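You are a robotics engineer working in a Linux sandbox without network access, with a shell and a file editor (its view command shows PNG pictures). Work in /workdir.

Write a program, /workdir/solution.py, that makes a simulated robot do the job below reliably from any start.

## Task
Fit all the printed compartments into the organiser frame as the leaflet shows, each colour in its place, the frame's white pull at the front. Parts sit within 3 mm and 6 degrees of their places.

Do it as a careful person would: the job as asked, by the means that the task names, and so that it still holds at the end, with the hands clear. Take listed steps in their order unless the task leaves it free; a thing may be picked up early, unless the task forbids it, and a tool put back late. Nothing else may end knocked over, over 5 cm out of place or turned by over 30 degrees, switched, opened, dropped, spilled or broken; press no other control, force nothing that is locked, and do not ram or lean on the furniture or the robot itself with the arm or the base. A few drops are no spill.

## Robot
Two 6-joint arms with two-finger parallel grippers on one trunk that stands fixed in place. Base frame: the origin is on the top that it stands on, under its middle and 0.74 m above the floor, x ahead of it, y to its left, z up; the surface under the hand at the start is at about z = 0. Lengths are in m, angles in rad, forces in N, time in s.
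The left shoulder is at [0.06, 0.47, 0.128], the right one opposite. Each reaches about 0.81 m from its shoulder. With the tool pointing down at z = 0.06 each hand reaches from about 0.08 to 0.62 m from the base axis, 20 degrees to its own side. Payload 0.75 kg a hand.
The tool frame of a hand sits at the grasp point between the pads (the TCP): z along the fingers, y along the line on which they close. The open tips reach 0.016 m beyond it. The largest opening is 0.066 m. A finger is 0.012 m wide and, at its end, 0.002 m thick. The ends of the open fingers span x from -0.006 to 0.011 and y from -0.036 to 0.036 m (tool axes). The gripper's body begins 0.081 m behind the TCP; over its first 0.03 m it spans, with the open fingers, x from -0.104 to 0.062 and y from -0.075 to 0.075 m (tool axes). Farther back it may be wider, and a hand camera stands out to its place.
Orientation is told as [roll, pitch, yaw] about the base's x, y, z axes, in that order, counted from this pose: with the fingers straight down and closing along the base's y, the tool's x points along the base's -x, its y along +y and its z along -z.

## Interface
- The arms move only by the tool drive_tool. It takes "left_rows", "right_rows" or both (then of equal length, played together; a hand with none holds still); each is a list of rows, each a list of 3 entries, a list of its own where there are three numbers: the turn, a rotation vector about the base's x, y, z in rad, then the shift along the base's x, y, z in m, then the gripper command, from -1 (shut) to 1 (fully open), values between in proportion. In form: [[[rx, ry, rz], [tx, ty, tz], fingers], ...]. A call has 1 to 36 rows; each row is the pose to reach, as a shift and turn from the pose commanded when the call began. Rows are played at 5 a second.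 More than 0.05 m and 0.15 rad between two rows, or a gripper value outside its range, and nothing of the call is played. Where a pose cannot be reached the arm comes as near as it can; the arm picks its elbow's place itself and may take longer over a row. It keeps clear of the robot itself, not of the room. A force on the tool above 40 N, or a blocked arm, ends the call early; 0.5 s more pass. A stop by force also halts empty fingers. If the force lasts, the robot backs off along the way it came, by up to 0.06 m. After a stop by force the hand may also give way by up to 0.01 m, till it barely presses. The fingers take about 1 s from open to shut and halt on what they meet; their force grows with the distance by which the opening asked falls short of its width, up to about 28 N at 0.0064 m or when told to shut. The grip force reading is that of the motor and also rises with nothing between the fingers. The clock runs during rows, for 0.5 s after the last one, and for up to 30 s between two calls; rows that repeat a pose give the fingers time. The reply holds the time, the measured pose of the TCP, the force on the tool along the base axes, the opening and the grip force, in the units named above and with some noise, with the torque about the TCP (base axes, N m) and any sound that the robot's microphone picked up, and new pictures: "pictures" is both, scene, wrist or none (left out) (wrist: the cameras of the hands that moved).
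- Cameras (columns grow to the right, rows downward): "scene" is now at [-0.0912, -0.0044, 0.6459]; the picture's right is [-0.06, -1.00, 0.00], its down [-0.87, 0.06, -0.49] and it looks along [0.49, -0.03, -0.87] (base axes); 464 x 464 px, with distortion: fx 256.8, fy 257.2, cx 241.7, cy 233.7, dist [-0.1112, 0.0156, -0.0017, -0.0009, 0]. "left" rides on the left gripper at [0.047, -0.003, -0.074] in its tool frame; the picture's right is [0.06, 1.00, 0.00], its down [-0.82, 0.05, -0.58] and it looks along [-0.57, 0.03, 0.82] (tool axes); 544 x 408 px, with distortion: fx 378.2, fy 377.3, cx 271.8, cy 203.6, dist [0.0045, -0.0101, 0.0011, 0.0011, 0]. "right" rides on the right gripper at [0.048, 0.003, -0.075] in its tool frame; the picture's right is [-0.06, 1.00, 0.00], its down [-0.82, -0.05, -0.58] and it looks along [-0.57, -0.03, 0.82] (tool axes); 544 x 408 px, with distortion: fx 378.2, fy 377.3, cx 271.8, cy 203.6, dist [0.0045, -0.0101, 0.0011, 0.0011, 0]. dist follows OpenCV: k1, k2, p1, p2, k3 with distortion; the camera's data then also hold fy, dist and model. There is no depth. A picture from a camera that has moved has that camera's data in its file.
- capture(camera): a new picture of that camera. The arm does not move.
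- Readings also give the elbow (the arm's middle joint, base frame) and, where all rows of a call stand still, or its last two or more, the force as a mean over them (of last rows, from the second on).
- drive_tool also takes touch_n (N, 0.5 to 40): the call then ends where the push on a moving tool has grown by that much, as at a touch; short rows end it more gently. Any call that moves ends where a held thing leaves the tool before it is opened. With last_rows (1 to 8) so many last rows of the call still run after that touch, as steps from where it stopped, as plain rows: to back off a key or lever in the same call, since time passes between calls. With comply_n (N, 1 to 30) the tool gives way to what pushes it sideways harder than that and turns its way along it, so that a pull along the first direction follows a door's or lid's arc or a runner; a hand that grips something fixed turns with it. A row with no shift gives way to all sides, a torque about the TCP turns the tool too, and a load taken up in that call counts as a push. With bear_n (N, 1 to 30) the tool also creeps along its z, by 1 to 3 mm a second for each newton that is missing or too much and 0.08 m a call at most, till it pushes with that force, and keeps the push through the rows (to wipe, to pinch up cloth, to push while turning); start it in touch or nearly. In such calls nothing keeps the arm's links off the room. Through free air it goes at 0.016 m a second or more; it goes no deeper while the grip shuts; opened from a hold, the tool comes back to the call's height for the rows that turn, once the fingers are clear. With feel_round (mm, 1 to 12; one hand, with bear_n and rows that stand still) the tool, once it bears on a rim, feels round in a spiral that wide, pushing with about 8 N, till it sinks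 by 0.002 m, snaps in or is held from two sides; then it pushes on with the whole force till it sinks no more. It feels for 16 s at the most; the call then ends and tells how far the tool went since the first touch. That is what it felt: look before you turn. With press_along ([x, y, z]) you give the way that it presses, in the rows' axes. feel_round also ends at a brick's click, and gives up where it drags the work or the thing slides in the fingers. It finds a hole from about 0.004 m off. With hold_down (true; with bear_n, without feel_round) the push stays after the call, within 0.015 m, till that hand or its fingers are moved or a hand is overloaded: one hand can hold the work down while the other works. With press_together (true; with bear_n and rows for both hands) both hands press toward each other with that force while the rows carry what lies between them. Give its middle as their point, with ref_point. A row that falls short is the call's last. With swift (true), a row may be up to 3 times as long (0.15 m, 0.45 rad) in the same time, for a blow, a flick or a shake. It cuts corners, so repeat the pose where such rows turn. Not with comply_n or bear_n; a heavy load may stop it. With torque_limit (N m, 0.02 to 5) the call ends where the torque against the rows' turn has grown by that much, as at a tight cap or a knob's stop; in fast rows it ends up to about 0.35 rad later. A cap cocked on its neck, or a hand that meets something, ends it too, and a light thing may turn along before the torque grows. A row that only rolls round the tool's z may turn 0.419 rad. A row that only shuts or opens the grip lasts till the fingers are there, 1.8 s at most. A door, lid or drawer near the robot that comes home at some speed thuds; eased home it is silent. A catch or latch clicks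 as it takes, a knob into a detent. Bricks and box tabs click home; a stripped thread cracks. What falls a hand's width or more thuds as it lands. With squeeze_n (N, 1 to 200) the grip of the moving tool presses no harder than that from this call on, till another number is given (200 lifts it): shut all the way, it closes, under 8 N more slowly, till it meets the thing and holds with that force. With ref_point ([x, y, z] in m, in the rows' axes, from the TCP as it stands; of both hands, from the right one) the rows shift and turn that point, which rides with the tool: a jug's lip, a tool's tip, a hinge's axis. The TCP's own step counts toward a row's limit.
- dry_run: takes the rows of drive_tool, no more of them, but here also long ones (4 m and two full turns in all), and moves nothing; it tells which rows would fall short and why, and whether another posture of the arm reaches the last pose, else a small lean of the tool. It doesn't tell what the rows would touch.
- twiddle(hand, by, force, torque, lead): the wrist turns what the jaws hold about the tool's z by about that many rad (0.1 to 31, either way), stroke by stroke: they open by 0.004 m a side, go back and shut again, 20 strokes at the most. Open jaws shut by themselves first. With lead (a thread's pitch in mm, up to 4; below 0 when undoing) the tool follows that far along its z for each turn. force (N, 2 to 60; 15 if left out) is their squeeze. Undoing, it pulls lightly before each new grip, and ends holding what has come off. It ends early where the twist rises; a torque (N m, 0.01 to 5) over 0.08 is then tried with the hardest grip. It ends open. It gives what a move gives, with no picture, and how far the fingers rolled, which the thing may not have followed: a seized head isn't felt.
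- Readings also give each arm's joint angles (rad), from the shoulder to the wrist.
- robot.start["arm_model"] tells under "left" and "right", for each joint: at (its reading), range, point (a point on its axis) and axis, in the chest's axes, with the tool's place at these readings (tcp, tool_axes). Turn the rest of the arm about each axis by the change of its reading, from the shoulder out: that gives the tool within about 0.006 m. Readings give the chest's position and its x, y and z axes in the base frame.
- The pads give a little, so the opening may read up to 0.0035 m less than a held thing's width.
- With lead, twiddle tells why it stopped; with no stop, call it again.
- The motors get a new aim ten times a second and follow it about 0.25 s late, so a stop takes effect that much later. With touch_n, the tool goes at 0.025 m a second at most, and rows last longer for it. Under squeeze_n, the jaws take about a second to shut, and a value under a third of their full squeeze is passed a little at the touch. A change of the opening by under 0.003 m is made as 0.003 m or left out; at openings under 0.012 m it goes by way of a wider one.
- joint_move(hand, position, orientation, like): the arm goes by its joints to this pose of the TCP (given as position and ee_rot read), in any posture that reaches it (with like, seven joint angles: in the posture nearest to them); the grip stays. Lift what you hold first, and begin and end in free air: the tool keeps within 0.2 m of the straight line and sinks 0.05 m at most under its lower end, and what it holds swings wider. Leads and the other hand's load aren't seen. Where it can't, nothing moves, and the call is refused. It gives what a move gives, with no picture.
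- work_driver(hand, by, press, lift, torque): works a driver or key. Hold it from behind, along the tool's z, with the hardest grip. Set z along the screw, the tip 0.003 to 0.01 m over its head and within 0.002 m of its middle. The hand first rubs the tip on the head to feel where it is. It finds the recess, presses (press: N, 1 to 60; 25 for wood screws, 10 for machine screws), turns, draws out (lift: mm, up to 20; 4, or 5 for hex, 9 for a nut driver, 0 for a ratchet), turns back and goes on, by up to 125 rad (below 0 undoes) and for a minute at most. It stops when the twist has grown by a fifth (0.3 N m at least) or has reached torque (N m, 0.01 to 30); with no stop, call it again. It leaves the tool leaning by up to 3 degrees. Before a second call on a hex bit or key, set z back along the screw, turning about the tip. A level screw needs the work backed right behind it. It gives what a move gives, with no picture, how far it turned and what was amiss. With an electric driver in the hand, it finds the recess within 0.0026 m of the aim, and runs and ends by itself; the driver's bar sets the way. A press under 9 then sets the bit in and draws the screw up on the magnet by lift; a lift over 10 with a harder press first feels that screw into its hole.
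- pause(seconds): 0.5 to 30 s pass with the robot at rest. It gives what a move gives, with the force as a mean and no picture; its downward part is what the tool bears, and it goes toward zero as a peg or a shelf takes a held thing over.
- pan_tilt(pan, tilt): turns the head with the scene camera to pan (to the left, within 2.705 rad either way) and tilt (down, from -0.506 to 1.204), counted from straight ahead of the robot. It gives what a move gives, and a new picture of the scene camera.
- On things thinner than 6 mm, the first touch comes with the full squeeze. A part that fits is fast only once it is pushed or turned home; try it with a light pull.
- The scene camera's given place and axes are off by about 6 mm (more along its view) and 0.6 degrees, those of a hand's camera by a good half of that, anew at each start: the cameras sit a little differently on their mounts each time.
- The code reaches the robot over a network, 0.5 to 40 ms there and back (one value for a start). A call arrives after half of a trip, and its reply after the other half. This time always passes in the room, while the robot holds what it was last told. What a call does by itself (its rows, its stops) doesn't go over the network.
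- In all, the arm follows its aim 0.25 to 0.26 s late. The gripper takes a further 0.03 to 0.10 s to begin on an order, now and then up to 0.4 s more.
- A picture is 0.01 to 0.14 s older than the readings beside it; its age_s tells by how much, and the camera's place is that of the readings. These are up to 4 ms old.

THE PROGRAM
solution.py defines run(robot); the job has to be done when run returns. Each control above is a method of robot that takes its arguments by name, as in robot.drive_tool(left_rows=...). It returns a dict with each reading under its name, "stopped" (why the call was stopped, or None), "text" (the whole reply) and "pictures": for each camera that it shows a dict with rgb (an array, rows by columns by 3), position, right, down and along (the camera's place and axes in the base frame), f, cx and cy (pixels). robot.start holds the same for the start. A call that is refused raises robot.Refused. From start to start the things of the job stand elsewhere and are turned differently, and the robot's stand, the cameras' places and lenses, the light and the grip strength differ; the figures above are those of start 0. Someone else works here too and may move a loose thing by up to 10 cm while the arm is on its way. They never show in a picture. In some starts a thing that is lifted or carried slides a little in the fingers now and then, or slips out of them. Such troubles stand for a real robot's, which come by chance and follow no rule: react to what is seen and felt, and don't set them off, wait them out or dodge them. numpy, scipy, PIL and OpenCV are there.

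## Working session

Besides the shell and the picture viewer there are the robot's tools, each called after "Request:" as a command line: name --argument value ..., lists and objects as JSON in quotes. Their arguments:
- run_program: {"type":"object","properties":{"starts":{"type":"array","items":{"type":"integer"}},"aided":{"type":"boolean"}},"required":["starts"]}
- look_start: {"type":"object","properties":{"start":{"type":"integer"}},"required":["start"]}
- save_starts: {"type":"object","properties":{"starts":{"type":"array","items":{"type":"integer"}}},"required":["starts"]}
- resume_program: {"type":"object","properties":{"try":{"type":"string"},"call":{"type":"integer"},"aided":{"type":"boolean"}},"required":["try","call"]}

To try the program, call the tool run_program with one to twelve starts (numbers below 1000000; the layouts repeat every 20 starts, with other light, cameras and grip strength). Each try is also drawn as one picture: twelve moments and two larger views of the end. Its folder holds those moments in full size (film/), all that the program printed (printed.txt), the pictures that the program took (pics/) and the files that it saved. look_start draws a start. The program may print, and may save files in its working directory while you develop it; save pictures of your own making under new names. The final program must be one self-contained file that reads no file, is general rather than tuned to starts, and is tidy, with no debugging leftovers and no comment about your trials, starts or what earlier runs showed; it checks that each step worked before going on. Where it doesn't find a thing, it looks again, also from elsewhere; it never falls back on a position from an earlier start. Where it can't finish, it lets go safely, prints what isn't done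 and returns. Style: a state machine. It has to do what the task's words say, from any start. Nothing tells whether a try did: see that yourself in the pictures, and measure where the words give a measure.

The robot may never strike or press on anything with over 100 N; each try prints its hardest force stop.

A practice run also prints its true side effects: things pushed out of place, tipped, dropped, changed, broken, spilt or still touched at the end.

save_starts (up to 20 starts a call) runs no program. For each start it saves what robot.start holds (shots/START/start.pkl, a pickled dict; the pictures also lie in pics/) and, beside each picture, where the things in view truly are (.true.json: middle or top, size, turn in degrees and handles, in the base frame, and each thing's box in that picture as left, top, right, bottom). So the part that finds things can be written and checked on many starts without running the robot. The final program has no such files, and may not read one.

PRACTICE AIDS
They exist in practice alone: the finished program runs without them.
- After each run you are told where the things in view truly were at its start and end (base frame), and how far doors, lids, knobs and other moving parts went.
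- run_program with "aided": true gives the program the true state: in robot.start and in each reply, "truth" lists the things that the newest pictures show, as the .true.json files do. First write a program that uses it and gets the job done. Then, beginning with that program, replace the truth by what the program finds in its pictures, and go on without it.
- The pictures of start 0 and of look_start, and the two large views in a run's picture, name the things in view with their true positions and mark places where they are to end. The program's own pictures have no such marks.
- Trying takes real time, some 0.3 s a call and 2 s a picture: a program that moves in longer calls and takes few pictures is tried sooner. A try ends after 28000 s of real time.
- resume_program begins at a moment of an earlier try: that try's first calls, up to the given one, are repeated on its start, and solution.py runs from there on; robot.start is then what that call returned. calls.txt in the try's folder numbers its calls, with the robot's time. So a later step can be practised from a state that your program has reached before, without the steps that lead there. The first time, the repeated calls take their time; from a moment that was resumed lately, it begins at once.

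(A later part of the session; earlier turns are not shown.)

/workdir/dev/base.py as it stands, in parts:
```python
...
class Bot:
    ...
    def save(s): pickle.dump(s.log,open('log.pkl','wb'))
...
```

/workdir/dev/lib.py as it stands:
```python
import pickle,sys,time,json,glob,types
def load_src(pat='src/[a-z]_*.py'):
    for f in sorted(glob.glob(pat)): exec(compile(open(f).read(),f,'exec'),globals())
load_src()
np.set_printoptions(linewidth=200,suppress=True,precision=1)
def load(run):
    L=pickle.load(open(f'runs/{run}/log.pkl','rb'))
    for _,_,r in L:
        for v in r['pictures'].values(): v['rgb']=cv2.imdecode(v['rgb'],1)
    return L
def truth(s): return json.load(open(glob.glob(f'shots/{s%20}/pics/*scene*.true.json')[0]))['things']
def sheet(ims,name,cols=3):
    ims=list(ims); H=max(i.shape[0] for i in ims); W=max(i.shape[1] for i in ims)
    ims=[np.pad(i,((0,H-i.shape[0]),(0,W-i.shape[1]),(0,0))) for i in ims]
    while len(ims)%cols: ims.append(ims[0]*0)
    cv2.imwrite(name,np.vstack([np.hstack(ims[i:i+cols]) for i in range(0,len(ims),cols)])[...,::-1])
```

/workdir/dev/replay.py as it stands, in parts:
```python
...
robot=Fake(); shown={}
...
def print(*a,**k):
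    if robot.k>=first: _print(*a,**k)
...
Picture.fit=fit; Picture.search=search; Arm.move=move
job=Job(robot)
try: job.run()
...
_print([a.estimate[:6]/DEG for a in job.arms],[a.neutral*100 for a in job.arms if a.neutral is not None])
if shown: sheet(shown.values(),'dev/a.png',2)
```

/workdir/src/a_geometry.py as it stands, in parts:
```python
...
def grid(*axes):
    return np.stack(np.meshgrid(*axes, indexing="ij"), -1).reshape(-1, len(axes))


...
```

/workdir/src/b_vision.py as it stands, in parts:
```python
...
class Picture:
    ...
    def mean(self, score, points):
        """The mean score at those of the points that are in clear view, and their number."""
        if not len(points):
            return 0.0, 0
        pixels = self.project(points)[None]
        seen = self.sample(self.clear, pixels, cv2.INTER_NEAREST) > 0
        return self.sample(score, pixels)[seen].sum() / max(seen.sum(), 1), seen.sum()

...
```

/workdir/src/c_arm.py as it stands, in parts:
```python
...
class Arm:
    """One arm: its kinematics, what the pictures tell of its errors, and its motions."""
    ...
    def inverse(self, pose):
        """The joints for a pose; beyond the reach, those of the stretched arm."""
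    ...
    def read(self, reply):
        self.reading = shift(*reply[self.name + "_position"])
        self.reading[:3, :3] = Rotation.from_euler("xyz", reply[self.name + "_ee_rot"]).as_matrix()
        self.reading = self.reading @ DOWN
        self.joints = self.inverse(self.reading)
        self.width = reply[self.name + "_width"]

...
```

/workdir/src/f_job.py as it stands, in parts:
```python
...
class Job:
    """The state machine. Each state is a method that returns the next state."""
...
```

Request:
run_program --starts '[1,2]'

```text
start 1: the program ran to its end; ended at 366 s after 175 calls; force stops 0; side effects: none; picture: runs/011_start1/film.png
truly, at the start (base frame, m): organiser frame middle [0.367, 0.076, 0.014], turned -92.0 degrees; corner compartment middle [0.458, 0.425, 0.028], turned 3.0 degrees; long compartment middle [0.494, -0.236, 0.028], turned -93.0 degrees; square compartment middle [0.289, -0.139, 0.028], turned -85.0 degrees; double compartment middle [0.474, 0.284, 0.028], turned -87.0 degrees; double compartment middle [0.392, -0.175, 0.028], turned -3.0 degrees; double compartment middle [0.284, 0.295, 0.028], turned 3.0 degrees; square compartment middle [0.357, 0.281, 0.028], turned 180.0 degrees; square compartment middle [0.275, -0.244, 0.028], turned 30.0 degrees; corner compartment middle [0.386, -0.292, 0.028], turned -93.0 degrees; square compartment middle [0.278, 0.435, 0.028], turned -83.0 degrees; square compartment middle [0.357, 0.389, 0.028], turned -77.0 degrees; parts board middle [0.389, -0.23, 0.005], turned -93.0 degrees; parts board middle [0.386, 0.36, 0.005], turned -87.0 degrees; leaflet middle [0.673, 0.082, 0.133], turned -90.0 degrees
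truly, at the end (base frame, m): organiser frame middle [0.254, 0.034, 0.014], turned -90.0 degrees; corner compartment middle [0.304, 0.102, 0.027], turned -90.0 degrees; long compartment middle [0.327, -0.011, 0.027], turned -90.0 degrees; square compartment middle [0.192, 0.079, 0.027], turned -90.0 degrees; double compartment middle [0.26, 0.034, 0.027], turned -90.0 degrees; double compartment middle [0.282, -0.033, 0.027], turned 90.0 degrees; double compartment middle [0.215, 0.124, 0.027], turned -90.0 degrees; square compartment middle [0.237, 0.079, 0.027], turned 89.0 degrees; square compartment middle [0.238, -0.01, 0.027], turned 90.0 degrees; corner compartment middle [0.214, -0.033, 0.027], turned -90.0 degrees; square compartment middle [0.283, 0.08, 0.027], turned -180.0 degrees; square compartment middle [0.192, 0.035, 0.027], turned -90.0 degrees; parts board middle [0.386, 0.36, 0.005], turned -87.0 degrees; parts board middle [0.389, -0.23, 0.005], turned -93.0 degrees
  hover [ 0.1  0.1 -0.4 -2.  -2.1 41.7]
  hover [-0.2 -0.2 -0.2 -1.  -0.4 43.3]
  low 0 [-0.4  0.1  0.1 -0.7  0.8  0.3]
teal right seat [ 0.1 -0.2  0.  -0.2  0.4 -0.5]
carry: the left arm stopped: stopped in row 6 (left hand): the held thing left the tool; the commanded pose is now the measured one
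  hover [-0.3 -0.2 -0.1  0.9  1.  45.6]
  low 0 [ 0.1  0.1 -0.  -1.4 -0.3  0.5]
orange left seat [-0.4 -0.2  0.  -0.6 -0.4 -0.1]
  hover [-0.4  0.3  0.  -0.8 -0.3 44.5]
  low 16 [-0.1 -0.5  0.2 -0.3  0.4 17.5]
blue right seat [-0.1  0.1  0.2  0.5  0.1  0.2]
  hover [-0.  -0.3  0.5 -0.9  3.4 46.7]
  hover [ 0.2 -0.5  0.1  2.1 -0.7 46.2]
  low 16 [ 0.1 -0.2  0.3 -2.2  0.2 15.5]
  low 16 [-0.1 -0.1  0.1 -1.9  0.6 16.7]
red left seat [ 0.3  0.4  0.5 -0.3  1.1 -0.6]
  hover [ 0.  -0.4  0.2 -0.7  0.8 44.7]
  low 21 [ 0.  -0.1 -0.2  0.5 -1.3 21.8]
yellow left seat [ 0.2  0.1  0.2 -0.6  0.7 -0.1]
  hover [-0.3  0.1 -0.  -1.1 -0.4 42.9]
  low 15 [-0.3 -0.3 -0.1 -0.3  0.3 16.4]
purple right seat [-0.2  0.3  0.1  0.9 -1.  -0.8]
  hover [ 0.3 -0.5 -0.2  0.2  1.1 45.1]
  low 13 [-0.  -0.2  0.1 -0.1 -0.2 13.5]
green left seat [ 0.3  0.   0.1  0.2 -0.5 -0.5]
  hover [ 0.  -0.6 -0.3  1.3  0.7 46.4]
  low 14 [ 0.3  0.2  0.4 -0.8 -1.2 14.7]
white left seat [-0.4  0.2  0.5  0.2 -0.5 -0.5]
  hover [-0.6 -0.3 -0.  -0.3 -1.  45.8]
  low 0 [-0.3 -0.7  0.  -0.6  0.3  0. ]
pink left seat [-0.1  0.7 -0.1 -0.5  0.4 -0.2]
  hover [ 0.6  0.9  0.2  1.6 -2.5 43.3]
  hover [-0.4 -0.2 -0.4  0.6 -1.9 41. ]
  low 16 [ 0.5 -0.6  0.  -0.4  0.9 18.9]
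yellow right seat [-0.3  0.1 -0.  -0.3 -0.2 -0.5]
  hover [-0.4 -0.4 -0.3  0.5  2.1 45.3]
  hover [ 0.3  0.3  0.1  1.   0.7 44.1]
  low 16 [-0.3  0.  -0.2 -0.7 -2.6 18.1]
  low 16 [-0.3  0.4 -0.1 -0.4 -2.8 17.2]
  low 16 [-0.4 -0.  -0.1  1.2 -2.5 17.3]
insert: the grey part does not go into its place
  hover [ 0.2  0.2 -0.6  0.5 -1.2 43.8]
  low 16 [-0.  -0.   0.1  0.   0.4 18.1]
grey right seat [ 0.   0.3  0.2  0.2 -0.  -0. ]
real 539 s

start 2: the program ran to its end; ended at 361 s after 163 calls; force stops 0; side effects: og i is still touched; picture: runs/011_start2/film.png
truly, at the start (base frame, m): organiser frame middle [0.419, 0.067, 0.014], turned -9.0 degrees; corner compartment middle [0.468, 0.45, 0.028], turned -119.0 degrees; long compartment middle [0.482, -0.236, 0.028], turned -89.0 degrees; square compartment middle [0.27, -0.157, 0.028], turned -81.0 degrees; double compartment middle [0.461, 0.271, 0.028], turned 169.0 degrees; double compartment middle [0.376, -0.184, 0.028], turned 1.0 degrees; double compartment middle [0.288, 0.304, 0.028], turned 1.0 degrees; square compartment middle [0.371, 0.286, 0.028], turned -95.0 degrees; square compartment middle [0.272, -0.247, 0.028], turned -94.0 degrees; corner compartment middle [0.379, -0.301, 0.028], turned -89.0 degrees; square compartment middle [0.285, 0.444, 0.028], turned -85.0 degrees; square compartment middle [0.363, 0.395, 0.028], turned -79.0 degrees; parts board middle [0.377, -0.239, 0.005], turned -89.0 degrees; parts board middle [0.391, 0.366, 0.005], turned -89.0 degrees; leaflet middle [0.682, 0.157, 0.133], turned -90.0 degrees
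truly, at the end (base frame, m): organiser frame middle [0.264, 0.023, 0.014], turned -90.0 degrees; corner compartment middle [0.315, 0.091, 0.027], turned -90.0 degrees; long compartment middle [0.338, -0.022, 0.027], turned -90.0 degrees; square compartment middle [0.203, 0.069, 0.027], turned -90.0 degrees; double compartment middle [0.27, 0.023, 0.027], turned 90.0 degrees; double compartment middle [0.293, -0.044, 0.027], turned 90.0 degrees; double compartment middle [0.224, 0.114, 0.027], turned -90.0 degrees; square compartment middle [0.247, 0.068, 0.027], turned 180.0 degrees; square compartment middle [0.248, -0.021, 0.027], turned -90.0 degrees; corner compartment middle [0.226, -0.042, 0.061], turned -90.0 degrees; square compartment middle [0.292, 0.068, 0.027], turned 180.0 degrees; square compartment middle [0.201, 0.024, 0.027], turned -90.0 degrees; parts board middle [0.391, 0.366, 0.005], turned -89.0 degrees; parts board middle [0.377, -0.239, 0.005], turned -89.0 degrees
  hover [ 0.2  0.2 -0.2 -0.6 -1.2 43.2]
  low 0 [-0.5 -0.1 -0.1 -0.4 -0.3  0.4]
teal right seat [ 0.3 -0.2 -0.2 -0.3  0.1 -0.4]
  hover [ 0.7  0.1  0.  -2.7  0.4 45. ]
  hover [-0.  -0.   0.1 -0.4 -0.7 46. ]
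  low 0 [ 0.5 -0.5 -0.2  0.6  0.9 -0.2]
orange left seat [ 0.9 -0.4  0.1  0.6  0.7  0.4]
  hover [-0.2  0.1 -0.2  0.  -0.6 45.5]
  low 16 [-0.4 -0.4  0.2  0.   1.2 15.9]
blue right seat [-0.2 -0.2 -0.7  0.1  0.3 -0.5]
  hover [ 0.2  0.1 -0.  -1.   2.2 45.2]
  low 13 [-0.2  0.3 -0.  -1.3 -1.  13. ]
red left seat [ 0.   0.   0.2  0.2  0.2 -0.4]
  hover [-0.2 -0.1 -0.1 -1.8  1.2 42.8]
  low 16 [-0.1 -0.1  0.2  0.8 -0.9 16.2]
yellow left seat [ 0.1  0.4 -0.2  0.2 -0.  -0.7]
  hover [ 0.3 -0.4  0.   0.9  1.2 42.2]
  low 16 [ 0.1 -0.3 -0.1  1.2 -0.1 15.7]
purple right seat [-0.4 -0.5 -0.3 -0.   0.3 -1.1]
  hover [ 0.2 -0.2 -0.2 -1.2 -0.1 43.9]
  low 14 [ 0.1  0.1  0.2 -1.3 -0.3 14.5]
green left seat [ 0.1  0.  -0.3  0.9 -0.7 -0.8]
  hover [-0.2 -0.5 -0.9 -0.4  2.7 42.5]
  hover [ 0.1  0.2  0.  -1.1 -1.  45. ]
  low 0 [-0.2 -0.3  0.2 -1.  -0.3 -0.5]
white left seat [-0.4 -0.2  0.2 -0.7 -0.6 -1.1]
  hover [ 0.4  0.5  0.1  1.2  0.9 44. ]
  low 0 [-0.5 -0.1 -0.1  0.3  0.1 -0.1]
pink left seat [-0.   0.6 -0.2  0.4  0.2 -0.4]
  hover [-0.1  0.1  0.1  1.2 -0.3 43.7]
insert: the yellow part has caught on a rim
  hover [-0.4 -0.1 -0.   0.1 -0.7 42.7]
insert: the yellow part has caught on a rim
  hover [ 0.1  0.4  0.3  1.1  0.  45.2]
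insert: the yellow part has caught on a rim
  hover [-0.4  0.   0.2  1.1 -0.7 44. ]
  low 7 [ 0.  -0.   0.3 -0.7 -1.9  9.4]
yellow right seat [-1.6  0.1 -0.2  0.6  0.3 -0.6]
  hover [ 0.8 -0.2 -0.6  0.3  0.3 45.3]
insert: the grey part has caught on a rim
  hover [ 0.8  0.3 -0.   0.1  2.  47. ]
insert: the grey part has caught on a rim
real 542 s
```

```bash
cd /workdir; python dev/replay.py 011_start2 170 121,129,137,145,146,162 116 2>&1 | grep -v "fit fit_\|search" | tail -70
```

```text
[116] grip l at [375. 404.  49.] err [ 0.2 -0.2 -0.1 -0.4  1.1 -0.2] w65.5
[118] travel l at [218.  30. 115.] err [ 0.7 -0.9 -0.4  0.4  2.  -4.2] w42.7
[119] insert l at [223.  28.  91.] err [ 0.3  0.1  0.1  1.   0.6 -1.9] w42.7
  hover [ 0.4  0.5  0.1  1.2  0.9 44. ]
[120] insert l at [222.  27.  70.] err [-0.2  0.2  0.   0.6  0.3  1. ] w42.7
[121] insert l at [222.  27.  47.] err [-0.3  0.  -0.1  0.5  0.3  3.3] w42.7
  low 0 [-0.5 -0.1 -0.1  0.3  0.1 -0.1]
[123] release l at [222.  27. 100.] err [ 0.   0.   0.  -0.2 -0.7  0.4] w53.6
pink left seat [-0.   0.6 -0.2  0.4  0.2 -0.4]
[124] park l at [268. 458. 208.] err [-1.5  0.3  0.5 -1.6 -2.   7.7] w53.6
[125] travel r at [ 277. -217.  138.] err [ 0.3  1.3 -0.1 -0.7 -3.1 -3.8] w65.5
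[126] grip r at [ 272. -153.   75.] err [-0.2 -0.5 -0.  -0.3  0.5 -1.2] w65.5
[127] grip r at [ 273. -154.   50.] err [-0.2  0.1 -0.   0.5 -0.4  0.8] w65.5
[129] travel r at [205.  70. 114.] err [-0.9  0.   0.2 -0.4  0.7 -7.9] w42.7
[130] insert r at [206.  69.  93.] err [-0.1 -0.1 -0.1  1.  -0.2 -1.7] w42.7
  hover [-0.1  0.1  0.1  1.2 -0.3 43.7]
[131] insert r at [205.  71.  82.] err [ 1.1 -0.5 -0.3  0.3  1.6 10.7] w42.7
insert: the yellow part has caught on a rim
[132] park r at [ 269. -459.  213.] err [-0.4 -1.3  0.1 -0.9  0.7 13.2] w42.7
   [134] fit update n4112 sup 0.45 cnt 637 [-0.  -0.  -0.  -1.3 -0.6 -0. ] spread 0.10 0.64
[135] travel r at [204.  70. 113.] err [-1.   0.6 -0.2  0.8  0.2 -7.7] w42.7
[136] insert r at [205.  69.  98.] err [-0.3 -0.3 -0.1  1.2 -0.2 -3.6] w42.7
  hover [-0.4 -0.1 -0.   0.1 -0.7 42.7]
[137] insert r at [205.  71.  87.] err [ 1.5 -0.3 -0.  -0.2  1.1 10.3] w42.7
insert: the yellow part has caught on a rim
[138] park r at [ 269. -457.  214.] err [-0.3 -1.2 -0.1 -0.9  2.6 14.3] w42.7
   [139] fit update n4112 sup 0.45 cnt 642 [-0.  -0.   0.8 -1.5 -7.6 -0. ] spread 0.10 0.64
[140] travel r at [202.  67. 113.] err [ -1.2   0.6   0.2  -1.3  -3.6 -12.5] w42.7
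[141] insert r at [205.  70. 101.] err [ 0.1 -0.2 -0.1  1.3  0.1 -0.4] w42.7
  hover [ 0.1  0.4  0.3  1.1  0.  45.2]
[142] insert r at [205.  72.  87.] err [ 1.4 -0.4 -0.2  1.6  1.7  9.4] w42.7
insert: the yellow part has caught on a rim
[143] park r at [ 270. -457.  213.] err [-0.2 -1.1  0.  -0.   3.  12.5] w42.7
   [144] fit update n4112 sup 0.45 cnt 645 [-0.  -0.   0.9 -1.1 -7.6 -0. ] spread 0.10 0.64
[145] travel r at [204.  67. 113.] err [ -1.2   0.4  -0.2   1.2  -2.4 -12.8] w42.7
[146] insert r at [205.  69. 102.] err [-0.1 -0.1 -0.   1.2 -0.3 -1.9] w42.7
  hover [-0.4  0.   0.2  1.1 -0.7 44. ]
[147] insert r at [203.  70.  82.] err [ 0.2 -0.1  0.3 -0.7 -0.   1.7] w42.7
[148] insert r at [204.  68.  67.] err [ 0.3 -0.3  0.1 -0.5 -1.6  1.4] w42.7
  low 7 [ 0.  -0.   0.3 -0.7 -1.9  9.4]
[150] release r at [203.  66. 101.] err [-0.2 -0.1 -0.1 -1.1 -2.3  0.9] w53.6
yellow right seat [-1.6  0.1 -0.2  0.6  0.3 -0.6]
[151] travel r at [ 371. -363.  154.] err [ 1.9  0.7  0.2 -3.7  3.6 11.8] w65.5
[152] grip r at [ 358. -286.   74.] err [-0.3 -0.3 -0.  -0.6 -2.8 -3.1] w65.5
[153] grip r at [ 358. -283.   69.] err [-0.1  0.2 -0.1 -0.7  0.7  0.4] w65.5
[154] grip r at [ 361. -284.   50.] err [ 0.  -0.   0.   2.3 -0.1  0.7] w65.5
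[156] travel r at [207. -28. 117.] err [-0.9 -0.4  0.4  2.7  0.2 -3.2] w42.8
[157] insert r at [206. -25.  94.] err [ 0.1 -0.4 -0.4  0.4  0.5 -0. ] w42.8
  hover [ 0.8 -0.2 -0.6  0.3  0.3 45.3]
[158] insert r at [207. -26.  82.] err [ 1.4 -0.1 -0.8  1.4  0.3 11.2] w42.8
insert: the grey part has caught on a rim
[159] park r at [ 271. -460.  206.] err [-0.4 -0.9 -0.   0.8  0.3  5.8] w42.8
   [160] fit update n4244 sup 0.42 cnt 598 [-0.   0.   1.1  0.7 -4.6 -0. ] spread 0.10 0.64
[161] travel r at [200. -30. 113.] err [-0.8  0.9  0.2 -2.  -2.1 -8.4] w42.7
[162] insert r at [208. -27.  96.] err [ 0.1 -0.4  0.1  2.1 -1.   1.8] w42.7
  hover [ 0.8  0.3 -0.   0.1  2.  47. ]
[163] insert r at [206. -25.  83.] err [ 0.7 -0.5 -0.6 -0.   2.2 11.8] w42.7
insert: the grey part has caught on a rim
[array([-0.4,  0.1, -0.2,  3.2, -2.7,  1.9]), array([-0.1, -0.3,  0.4, -0.7, -0.6,  1.6])] [array([6.9, 0.6], dtype=float32), array([4.1, 0.3], dtype=float32)]
```

View /workdir/runs/011_start2/film.png

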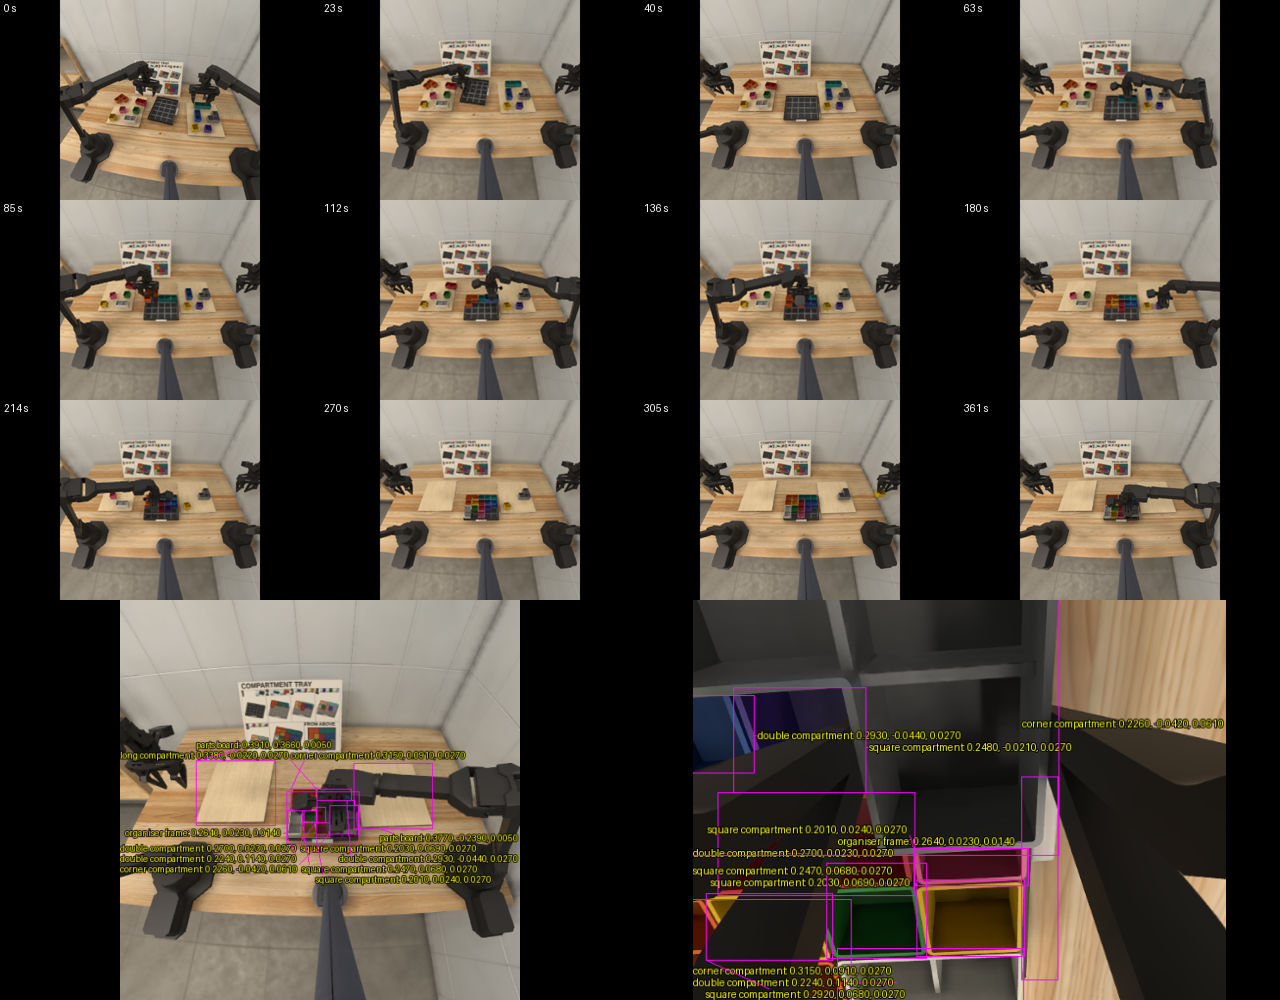

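```bash
cd /workdir; cat > dev/q4.py <<'E'
import sys,io,contextlib
rows={}
for rn in sys.argv[1:]:
    sys.argv=['x',rn,'1000','','10000']
    src=open('dev/replay.py').read().replace("job=Job(robot)","""
D=[]
_m2=Arm.move
def mv(a,*poses,**kw):
    q0=a.joints.copy(); aim0=a.aim.copy()
    r=_m2(a,*poses,**kw)
    D.append(np.r_[a.side,kw.get('free',True),robot.k,a.joints,a.inverse(a.command),a.aim,a.lead,q0,aim0,a.width])
    return r
Arm.move=mv
job=Job(robot)""")
    exec(src); np.save(f'/tmp/joints_{rn}.npy',np.array(D))
E
python dev/q4.py 011_start1 & python dev/q4.py 011_start2; wait
cat > dev/q5.py <<'E'
import numpy as np,cv2,sys
import matplotlib; matplotlib.use('Agg'); import matplotlib.pyplot as plt
fig,ax=plt.subplots(4,6,figsize=(19,11))
for i,rn in enumerate(['011_start1','011_start2']):
    D=np.load(f'/tmp/joints_{rn}.npy'); D=D[D[:,1]>0]
    for k,s in enumerate((1,-1)):
        d=D[D[:,0]==s]; q=d[:,3:9]; c=d[:,9:15]; lead=d[:,21:27]; q0=d[:,27:33]
        rad=0.3*np.sin(q[:,1]+.196)+0.3*np.cos(q[:,1]+q[:,2]-np.pi/2)
        for j in range(6):
            ax[2*i+k,j].scatter(rad,1000*(c-q)[:,j],c=lead[:,j],cmap='coolwarm',s=np.where(abs(q-q0)[:,j]>.02,30,8)); ax[2*i+k,j].grid()
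plt.tight_layout(); plt.savefig('dev/a.png',dpi=90)
E
python dev/q5.py
```

```text
[array([-0.4,  0.1, -0.2,  3.2, -2.7,  1.9]), array([-0.1, -0.3,  0.4, -0.7, -0.6,  1.6])] [array([6.9, 0.6], dtype=float32), array([4.1, 0.3], dtype=float32)]
[array([-0. ,  0.4, -0.9, -3.6,  0.8,  0.2]), array([-0. ,  0.1, -0.3,  0.4, -1. ,  2.3])] [array([-3.5, -1.2], dtype=float32), array([3.3, 0.1], dtype=float32)]Traceback (most recent call last):
  File "/workdir/dev/q5.py", line 2, in <module>
    import matplotlib; matplotlib.use('Agg'); import matplotlib.pyplot as plt
    ^^^^^^^^^^^^^^^^^
ModuleNotFoundError: No module named 'matplotlib'
```

View /workdir/dev/a.png

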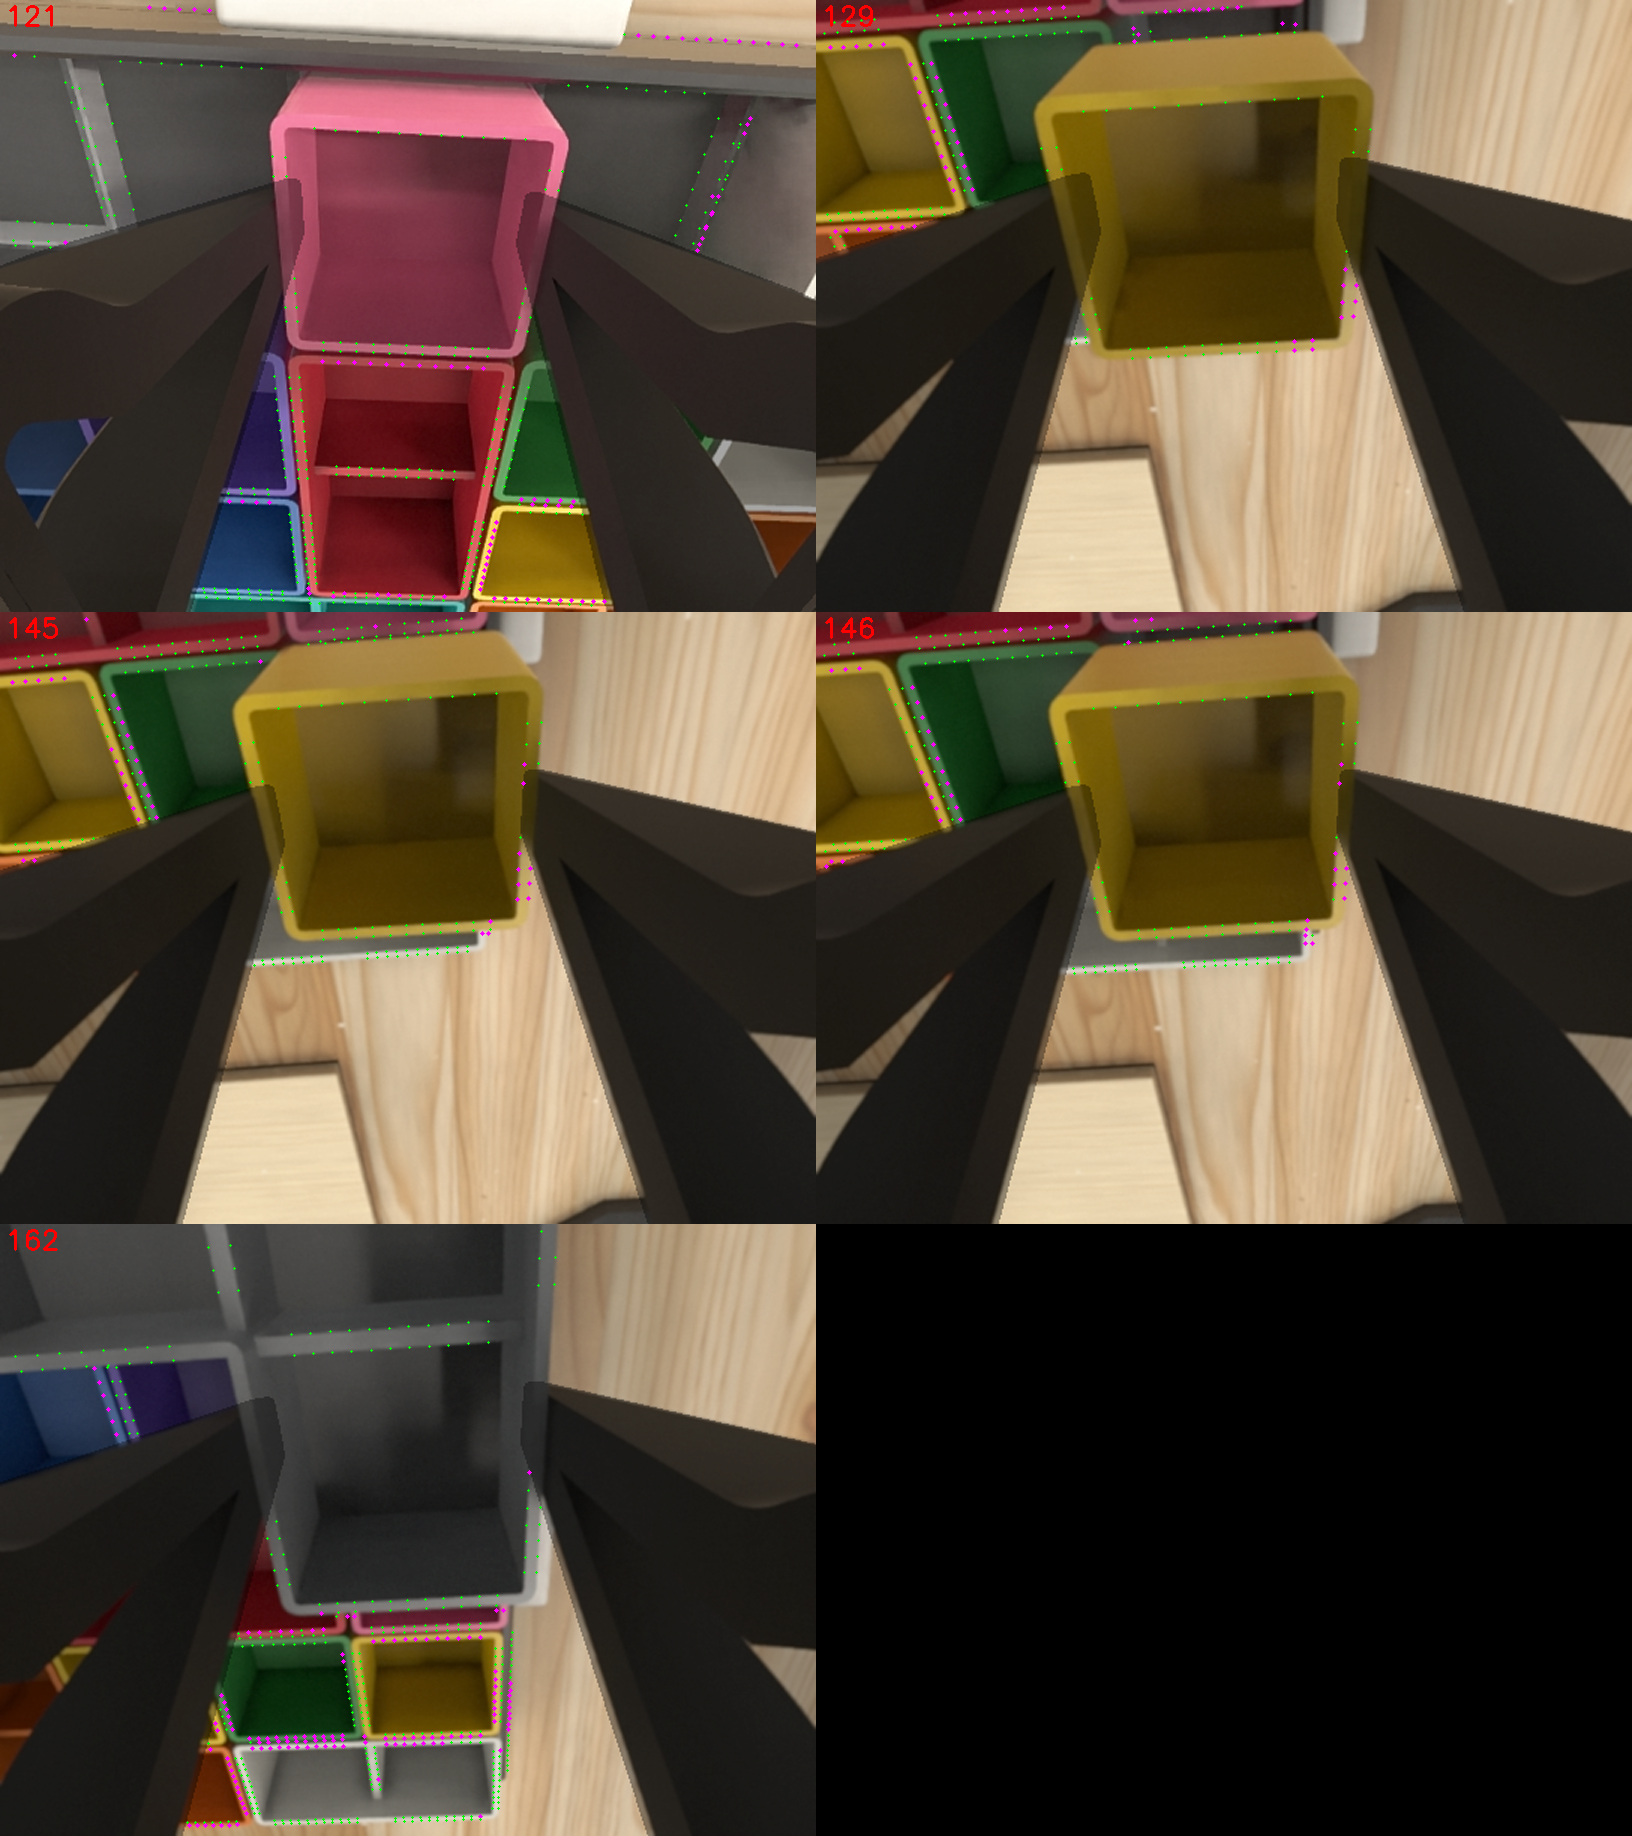

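```bash
cd /workdir; cat > dev/q5.py <<'E'
exec(open('dev/lib.py').read())
np.set_printoptions(precision=1)
def grav(q):
    # levers of upper arm, forearm, hand
    a=q[:,1]; b=q[:,1]+q[:,2]-np.pi/2
    up=0.3*np.sin(a)+0.05955*np.cos(a); fo=0.3*np.cos(b)
    hand=np.cos(b)*np.cos(q[:,4])-np.sin(b)*np.sin(q[:,4])*np.cos(q[:,3])
    return up,fo,0.2*hand
for rn in sys.argv[1:]:
    D=np.load(f'/tmp/joints_{rn}.npy'); D=D[D[:,1]>0]
    for k,s in enumerate((1,-1)):
        d=D[D[:,0]==s]; q=d[:,3:9]; c=d[:,9:15]; lead=d[:,21:27]; q0=d[:,27:33]; aim=d[:,15:21]; aim0=d[:,33:39]
        up,fo,ha=grav(q); rad=up+fo+ha
        print(rn,s,len(d))
        for j in range(6):
            y=1000*(c-q)[:,j]; mv=(q-q0)[:,j]; big=(abs(lead[:,j])>.99)&(abs(mv)>.01)
            L=lead[:,j]
            X=np.c_[np.ones(len(y)),L] if j not in(1,2) else np.c_[np.ones(len(y)),L,(rad if j==1 else fo)-.3,L*((rad if j==1 else fo)-.3)]
            w=np.linalg.lstsq(X[big],y[big],rcond=None)[0]; r=y-X@w
            small=~big
            print('  j',j,w,'rms big %.1f (n%d) small %.1f (n%d)'%(r[big].std(),big.sum(),np.sqrt((r[small]**2).mean()),small.sum()), 'by move size', [round(float(np.mean((r*L)[big&(abs(mv)>lo)&(abs(mv)<hi)])),1) for lo,hi in((.01,.04),(.04,.12),(.12,.5),(.5,9)) if (big&(abs(mv)>lo)&(abs(mv)<hi)).any()])
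E
python dev/q5.py 011_start1 011_start2
```

```text
011_start1 1 48
  j 0 [-2.8  3.6] rms big 8.2 (n36) small 7.2 (n12) by move size [-1.4, 0.5, 3.6, -0.6]
  j 1 [ -4.1  11.  -77.1  18.2] rms big 7.5 (n42) small 2.4 (n6) by move size [-1.9, 0.8, 1.3, -0.2]
  j 2 [ 10.7   8.5 120.8  77. ] rms big 10.1 (n44) small 4.0 (n4) by move size [-3.8, 1.6, 1.7, -4.6]
  j 3 [1.6 4.9] rms big 13.1 (n18) small 11.8 (n30) by move size [-0.9, 15.5]
  j 4 [-9.1  2.2] rms big 12.1 (n44) small 6.5 (n4) by move size [-2.4, 1.2, -0.5]
  j 5 [-3.8  2.5] rms big 11.5 (n34) small 12.3 (n14) by move size [8.1, -1.4, 6.4, -4.6]
011_start1 -1 44
  j 0 [2.3 3. ] rms big 4.8 (n30) small 2.7 (n14) by move size [-2.7, -1.7, 1.7, 0.6]
  j 1 [   0.4   12.9 -107.6    9.1] rms big 7.1 (n35) small 5.1 (n9) by move size [0.8, 2.2, 0.9, -2.4]
  j 2 [ 17.4   4.3 336.1 -45.4] rms big 12.3 (n41) small 12.8 (n3) by move size [-1.9, -0.3, 0.4, 1.2]
  j 3 [-14.5   1.1] rms big 6.4 (n26) small 3.9 (n18) by move size [-0.6, 14.0]
  j 4 [-21.1   1.8] rms big 9.5 (n44) small nan (n0) by move size [-0.8, -0.8, 1.9, -22.9]
  j 5 [4.3 2.1] rms big 5.7 (n30) small 4.7 (n14) by move size [-1.1, -2.9, 4.1, -2.1]
011_start2 1 45
  j 0 [-5.9  1.2] rms big 6.2 (n32) small 5.8 (n13) by move size [4.7, 2.0, 2.8, -3.6]
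  j 1 [  3.2  13.  -91.6   7.2] rms big 9.4 (n36) small 8.0 (n9) by move size [-2.9, -0.4, 3.3, -0.7]
  j 2 [  6.    7.6  94.4 162.3] rms big 13.6 (n43) small 10.7 (n2) by move size [-5.7, 1.4, 0.9, -1.6]
  j 3 [9.  4.1] rms big 9.8 (n25) small 9.4 (n20) by move size [-0.6, 4.3]
  j 4 [-16.6   2.8] rms big 18.6 (n43) small 7.5 (n2) by move size [7.7, -2.2, 1.0]
  j 5 [-9.3  2.3] rms big 8.1 (n33) small 11.2 (n12) by move size [2.3, 2.6, 8.7, -3.1]
011_start2 -1 44
  j 0 [ 8.2 -0.1] rms big 4.5 (n29) small 2.9 (n15) by move size [-2.3, 1.3, -0.4]
  j 1 [  2.3  12.2 -69.1  21.3] rms big 4.7 (n41) small 6.3 (n3) by move size [0.3, 1.2, -0.7, -0.1]
  j 2 [  3.1   8.1 236.   43.8] rms big 8.9 (n39) small 9.7 (n5) by move size [-2.2, 0.3, 3.1, -0.9]
  j 3 [-15.6   2.2] rms big 5.7 (n27) small 3.6 (n17) by move size [-0.1, 0.8]
  j 4 [-16.1   5.1] rms big 9.7 (n43) small 20.6 (n1) by move size [2.6, 0.2, -1.3, 10.9]
  j 5 [11.3  2.1] rms big 6.4 (n31) small 4.5 (n13) by move size [1.1, 3.8, 1.1, -2.5]/workdir/dev/q5.py:21: RuntimeWarning: Mean of empty slice.
  print('  j',j,w,'rms big %.1f (n%d) small %.1f (n%d)'%(r[big].std(),big.sum(),np.sqrt((r[small]**2).mean()),small.sum()), 'by move size', [round(float(np.mean((r*L)[big&(abs(mv)>lo)&(abs(mv)<hi)])),1) for lo,hi in((.01,.04),(.04,.12),(.12,.5),(.5,9)) if (big&(abs(mv)>lo)&(abs(mv)<hi)).any()])
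numpy/_core/_methods.py:144: RuntimeWarning: invalid value encountered in scalar divide
  ret = ret.dtype.type(ret / rcount)
```

```bash
cd /workdir; cat > dev/q5.py <<'E'
exec(open('dev/lib.py').read())
np.set_printoptions(precision=1)
for rn in sys.argv[1:]:
    D=np.load(f'/tmp/joints_{rn}.npy')
    for k,s in enumerate((1,-1)):
        d=D[D[:,0]==s]; q=d[:,3:9]; c=d[:,9:15]; lead=d[:,21:27]
        ok=(d[1:,1]>0)&(d[:-1,1]>0)&(np.abs(np.diff(q,axis=0)).max(1)<.25)
        y=1000*np.diff(c-q,axis=0)[ok]; dl=np.diff(lead,axis=0)[ok]; dq=1000*np.diff(q,axis=0)[ok]
        print(rn,s,ok.sum())
        for j in range(6):
            print('  j',j,' '.join('(%.0f %.1f %.1f)'%t for t in sorted(zip(dq[:,j],dl[:,j],y[:,j]),key=lambda t:t[1])))
E
python dev/q5.py 011_start2
```

```text
011_start2 1 15
  j 0 (-23 -2.0 -5.1) (-1 -0.9 -3.5) (-0 0.0 0.6) (3 0.0 -1.9) (-167 0.0 1.3) (-17 0.0 -3.1) (0 0.0 -5.6) (-9 0.0 -2.5) (-37 0.0 -6.0) (-12 0.0 -0.4) (-3 0.1 4.1) (18 2.0 4.8) (14 2.0 2.0) (25 2.0 1.4) (17 2.0 3.6)
  j 1 (2 -2.0 -33.2) (-19 -2.0 -23.3) (0 -0.6 -7.7) (44 0.0 -0.9) (159 0.0 1.1) (1 0.0 7.1) (14 0.0 9.5) (12 0.0 -2.4) (1 0.0 2.1) (7 0.0 4.6) (26 0.0 -3.2) (1 0.0 1.5) (23 0.0 -5.2) (1 2.0 31.6) (18 2.0 25.7)
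  j 2 (-71 -2.0 2.5) (-49 -2.0 -12.9) (24 0.0 -3.0) (6 0.0 2.2) (47 2.0 11.8) (14 2.0 3.5) (91 2.0 0.6) (63 2.0 6.6) (135 2.0 1.5) (59 2.0 20.8) (82 2.0 4.1) (88 2.0 3.8) (75 2.0 11.8) (42 2.0 12.9) (45 2.0 17.0)
  j 3 (-14 -2.0 -4.4) (-19 -2.0 -6.6) (-20 -0.4 -1.7) (4 -0.2 -5.1) (-6 0.0 -6.4) (-11 0.0 -2.6) (-9 0.0 -1.3) (-5 0.0 3.4) (0 0.0 3.3) (9 0.0 -1.7) (-4 0.1 3.5) (17 2.0 8.5) (31 2.0 1.8) (18 2.0 7.6) (83 2.0 9.3)
  j 4 (-164 -2.0 -1.5) (-116 -2.0 1.7) (-75 -2.0 -4.0) (-179 -2.0 1.8) (-73 -2.0 -14.5) (-108 -2.0 0.9) (-111 -2.0 -0.8) (-103 -2.0 -5.8) (-53 -2.0 -14.1) (-76 -2.0 -12.2) (-88 0.0 -0.5) (-48 0.0 4.7) (-34 0.0 0.2) (81 2.0 -5.5) (73 2.0 10.5)
  j 5 (-123 -2.0 -6.9) (-233 -2.0 -9.4) (-26 -2.0 -10.1) (-5 -2.0 -13.6) (-7 -2.0 -16.0) (-49 -2.0 -19.4) (3 0.0 1.5) (2 0.0 1.0) (-24 0.0 -2.0) (-13 0.0 6.5) (-1 2.0 12.9) (7 2.0 6.1) (18 2.0 14.1) (25 2.0 4.3) (11 2.0 7.1)
011_start2 -1 17
  j 0 (-5 -2.0 -5.8) (-5 -2.0 -6.6) (-126 -2.0 3.3) (0 -1.4 -7.1) (0 -0.9 -5.0) (8 0.0 0.8) (145 0.0 -5.6) (-0 0.0 0.6) (141 0.0 -8.3) (-0 0.0 1.2) (1 0.0 0.2) (0 0.0 1.2) (1 0.0 1.5) (4 0.0 2.5) (12 2.0 5.7) (128 2.0 0.7) (250 2.0 7.3)
  j 1 (-41 -2.0 -32.4) (-46 -2.0 -32.5) (-22 -2.0 -29.6) (130 0.0 -0.6) (12 0.0 -5.2) (191 0.0 0.5) (6 0.0 1.3) (4 0.0 -0.8) (235 0.0 14.9) (25 0.0 -3.9) (18 0.0 -3.6) (222 0.0 0.5) (3 0.0 -1.5) (11 0.0 -0.9) (27 0.0 0.6) (77 0.0 5.3) (167 2.0 27.9)
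  j 2 (6 0.0 3.8) (0 0.0 2.3) (4 0.0 2.7) (-65 0.0 -2.9) (17 2.0 16.1) (75 2.0 18.4) (-52 2.0 6.7) (76 2.0 18.1) (-4 2.0 0.5) (62 2.0 11.6) (-62 2.0 12.1) (144 2.0 15.9) (135 2.0 9.7) (36 2.0 17.1) (76 2.0 10.3) (83 2.0 -2.5) (34 2.0 13.8)
  j 3 (-24 -2.0 -4.3) (-11 -2.0 -5.6) (-21 -2.0 -6.0) (-22 -2.0 -4.7) (-38 -2.0 0.4) (-10 -2.0 -3.5) (-53 -2.0 -6.1) (-40 -2.0 -0.1) (-10 -1.9 0.2) (-5 -1.6 -2.6) (-2 -1.2 -3.4) (23 0.0 -3.8) (-2 0.1 2.3) (3 1.8 6.0) (6 2.0 11.2) (15 2.0 6.3) (11 2.0 12.3)
  j 4 (-168 -2.0 -3.9) (-86 -2.0 -10.5) (-101 -2.0 -10.2) (-91 -2.0 1.7) (-122 -2.0 -7.8) (-114 -2.0 -4.9) (-55 -2.0 -8.5) (-80 -2.0 -5.2) (-248 -2.0 7.8) (-63 -2.0 -5.0) (-137 -0.6 2.3) (-18 0.0 -6.3) (-230 0.0 -0.4) (-26 0.0 -4.2) (-164 0.0 7.3) (-19 0.0 -6.1) (53 0.0 2.3)
  j 5 (-215 -2.0 3.5) (-8 -2.0 -5.6) (-0 -2.0 -11.0) (-2 -2.0 -16.6) (5 0.0 -1.5) (-2 0.0 6.2) (7 0.0 1.6) (-8 0.0 2.8) (1 1.1 4.5) (114 2.0 13.9) (16 2.0 4.9) (21 2.0 4.4) (18 2.0 3.0) (95 2.0 -1.7) (7 2.0 7.4) (224 2.0 11.4) (33 2.0 6.6)
```

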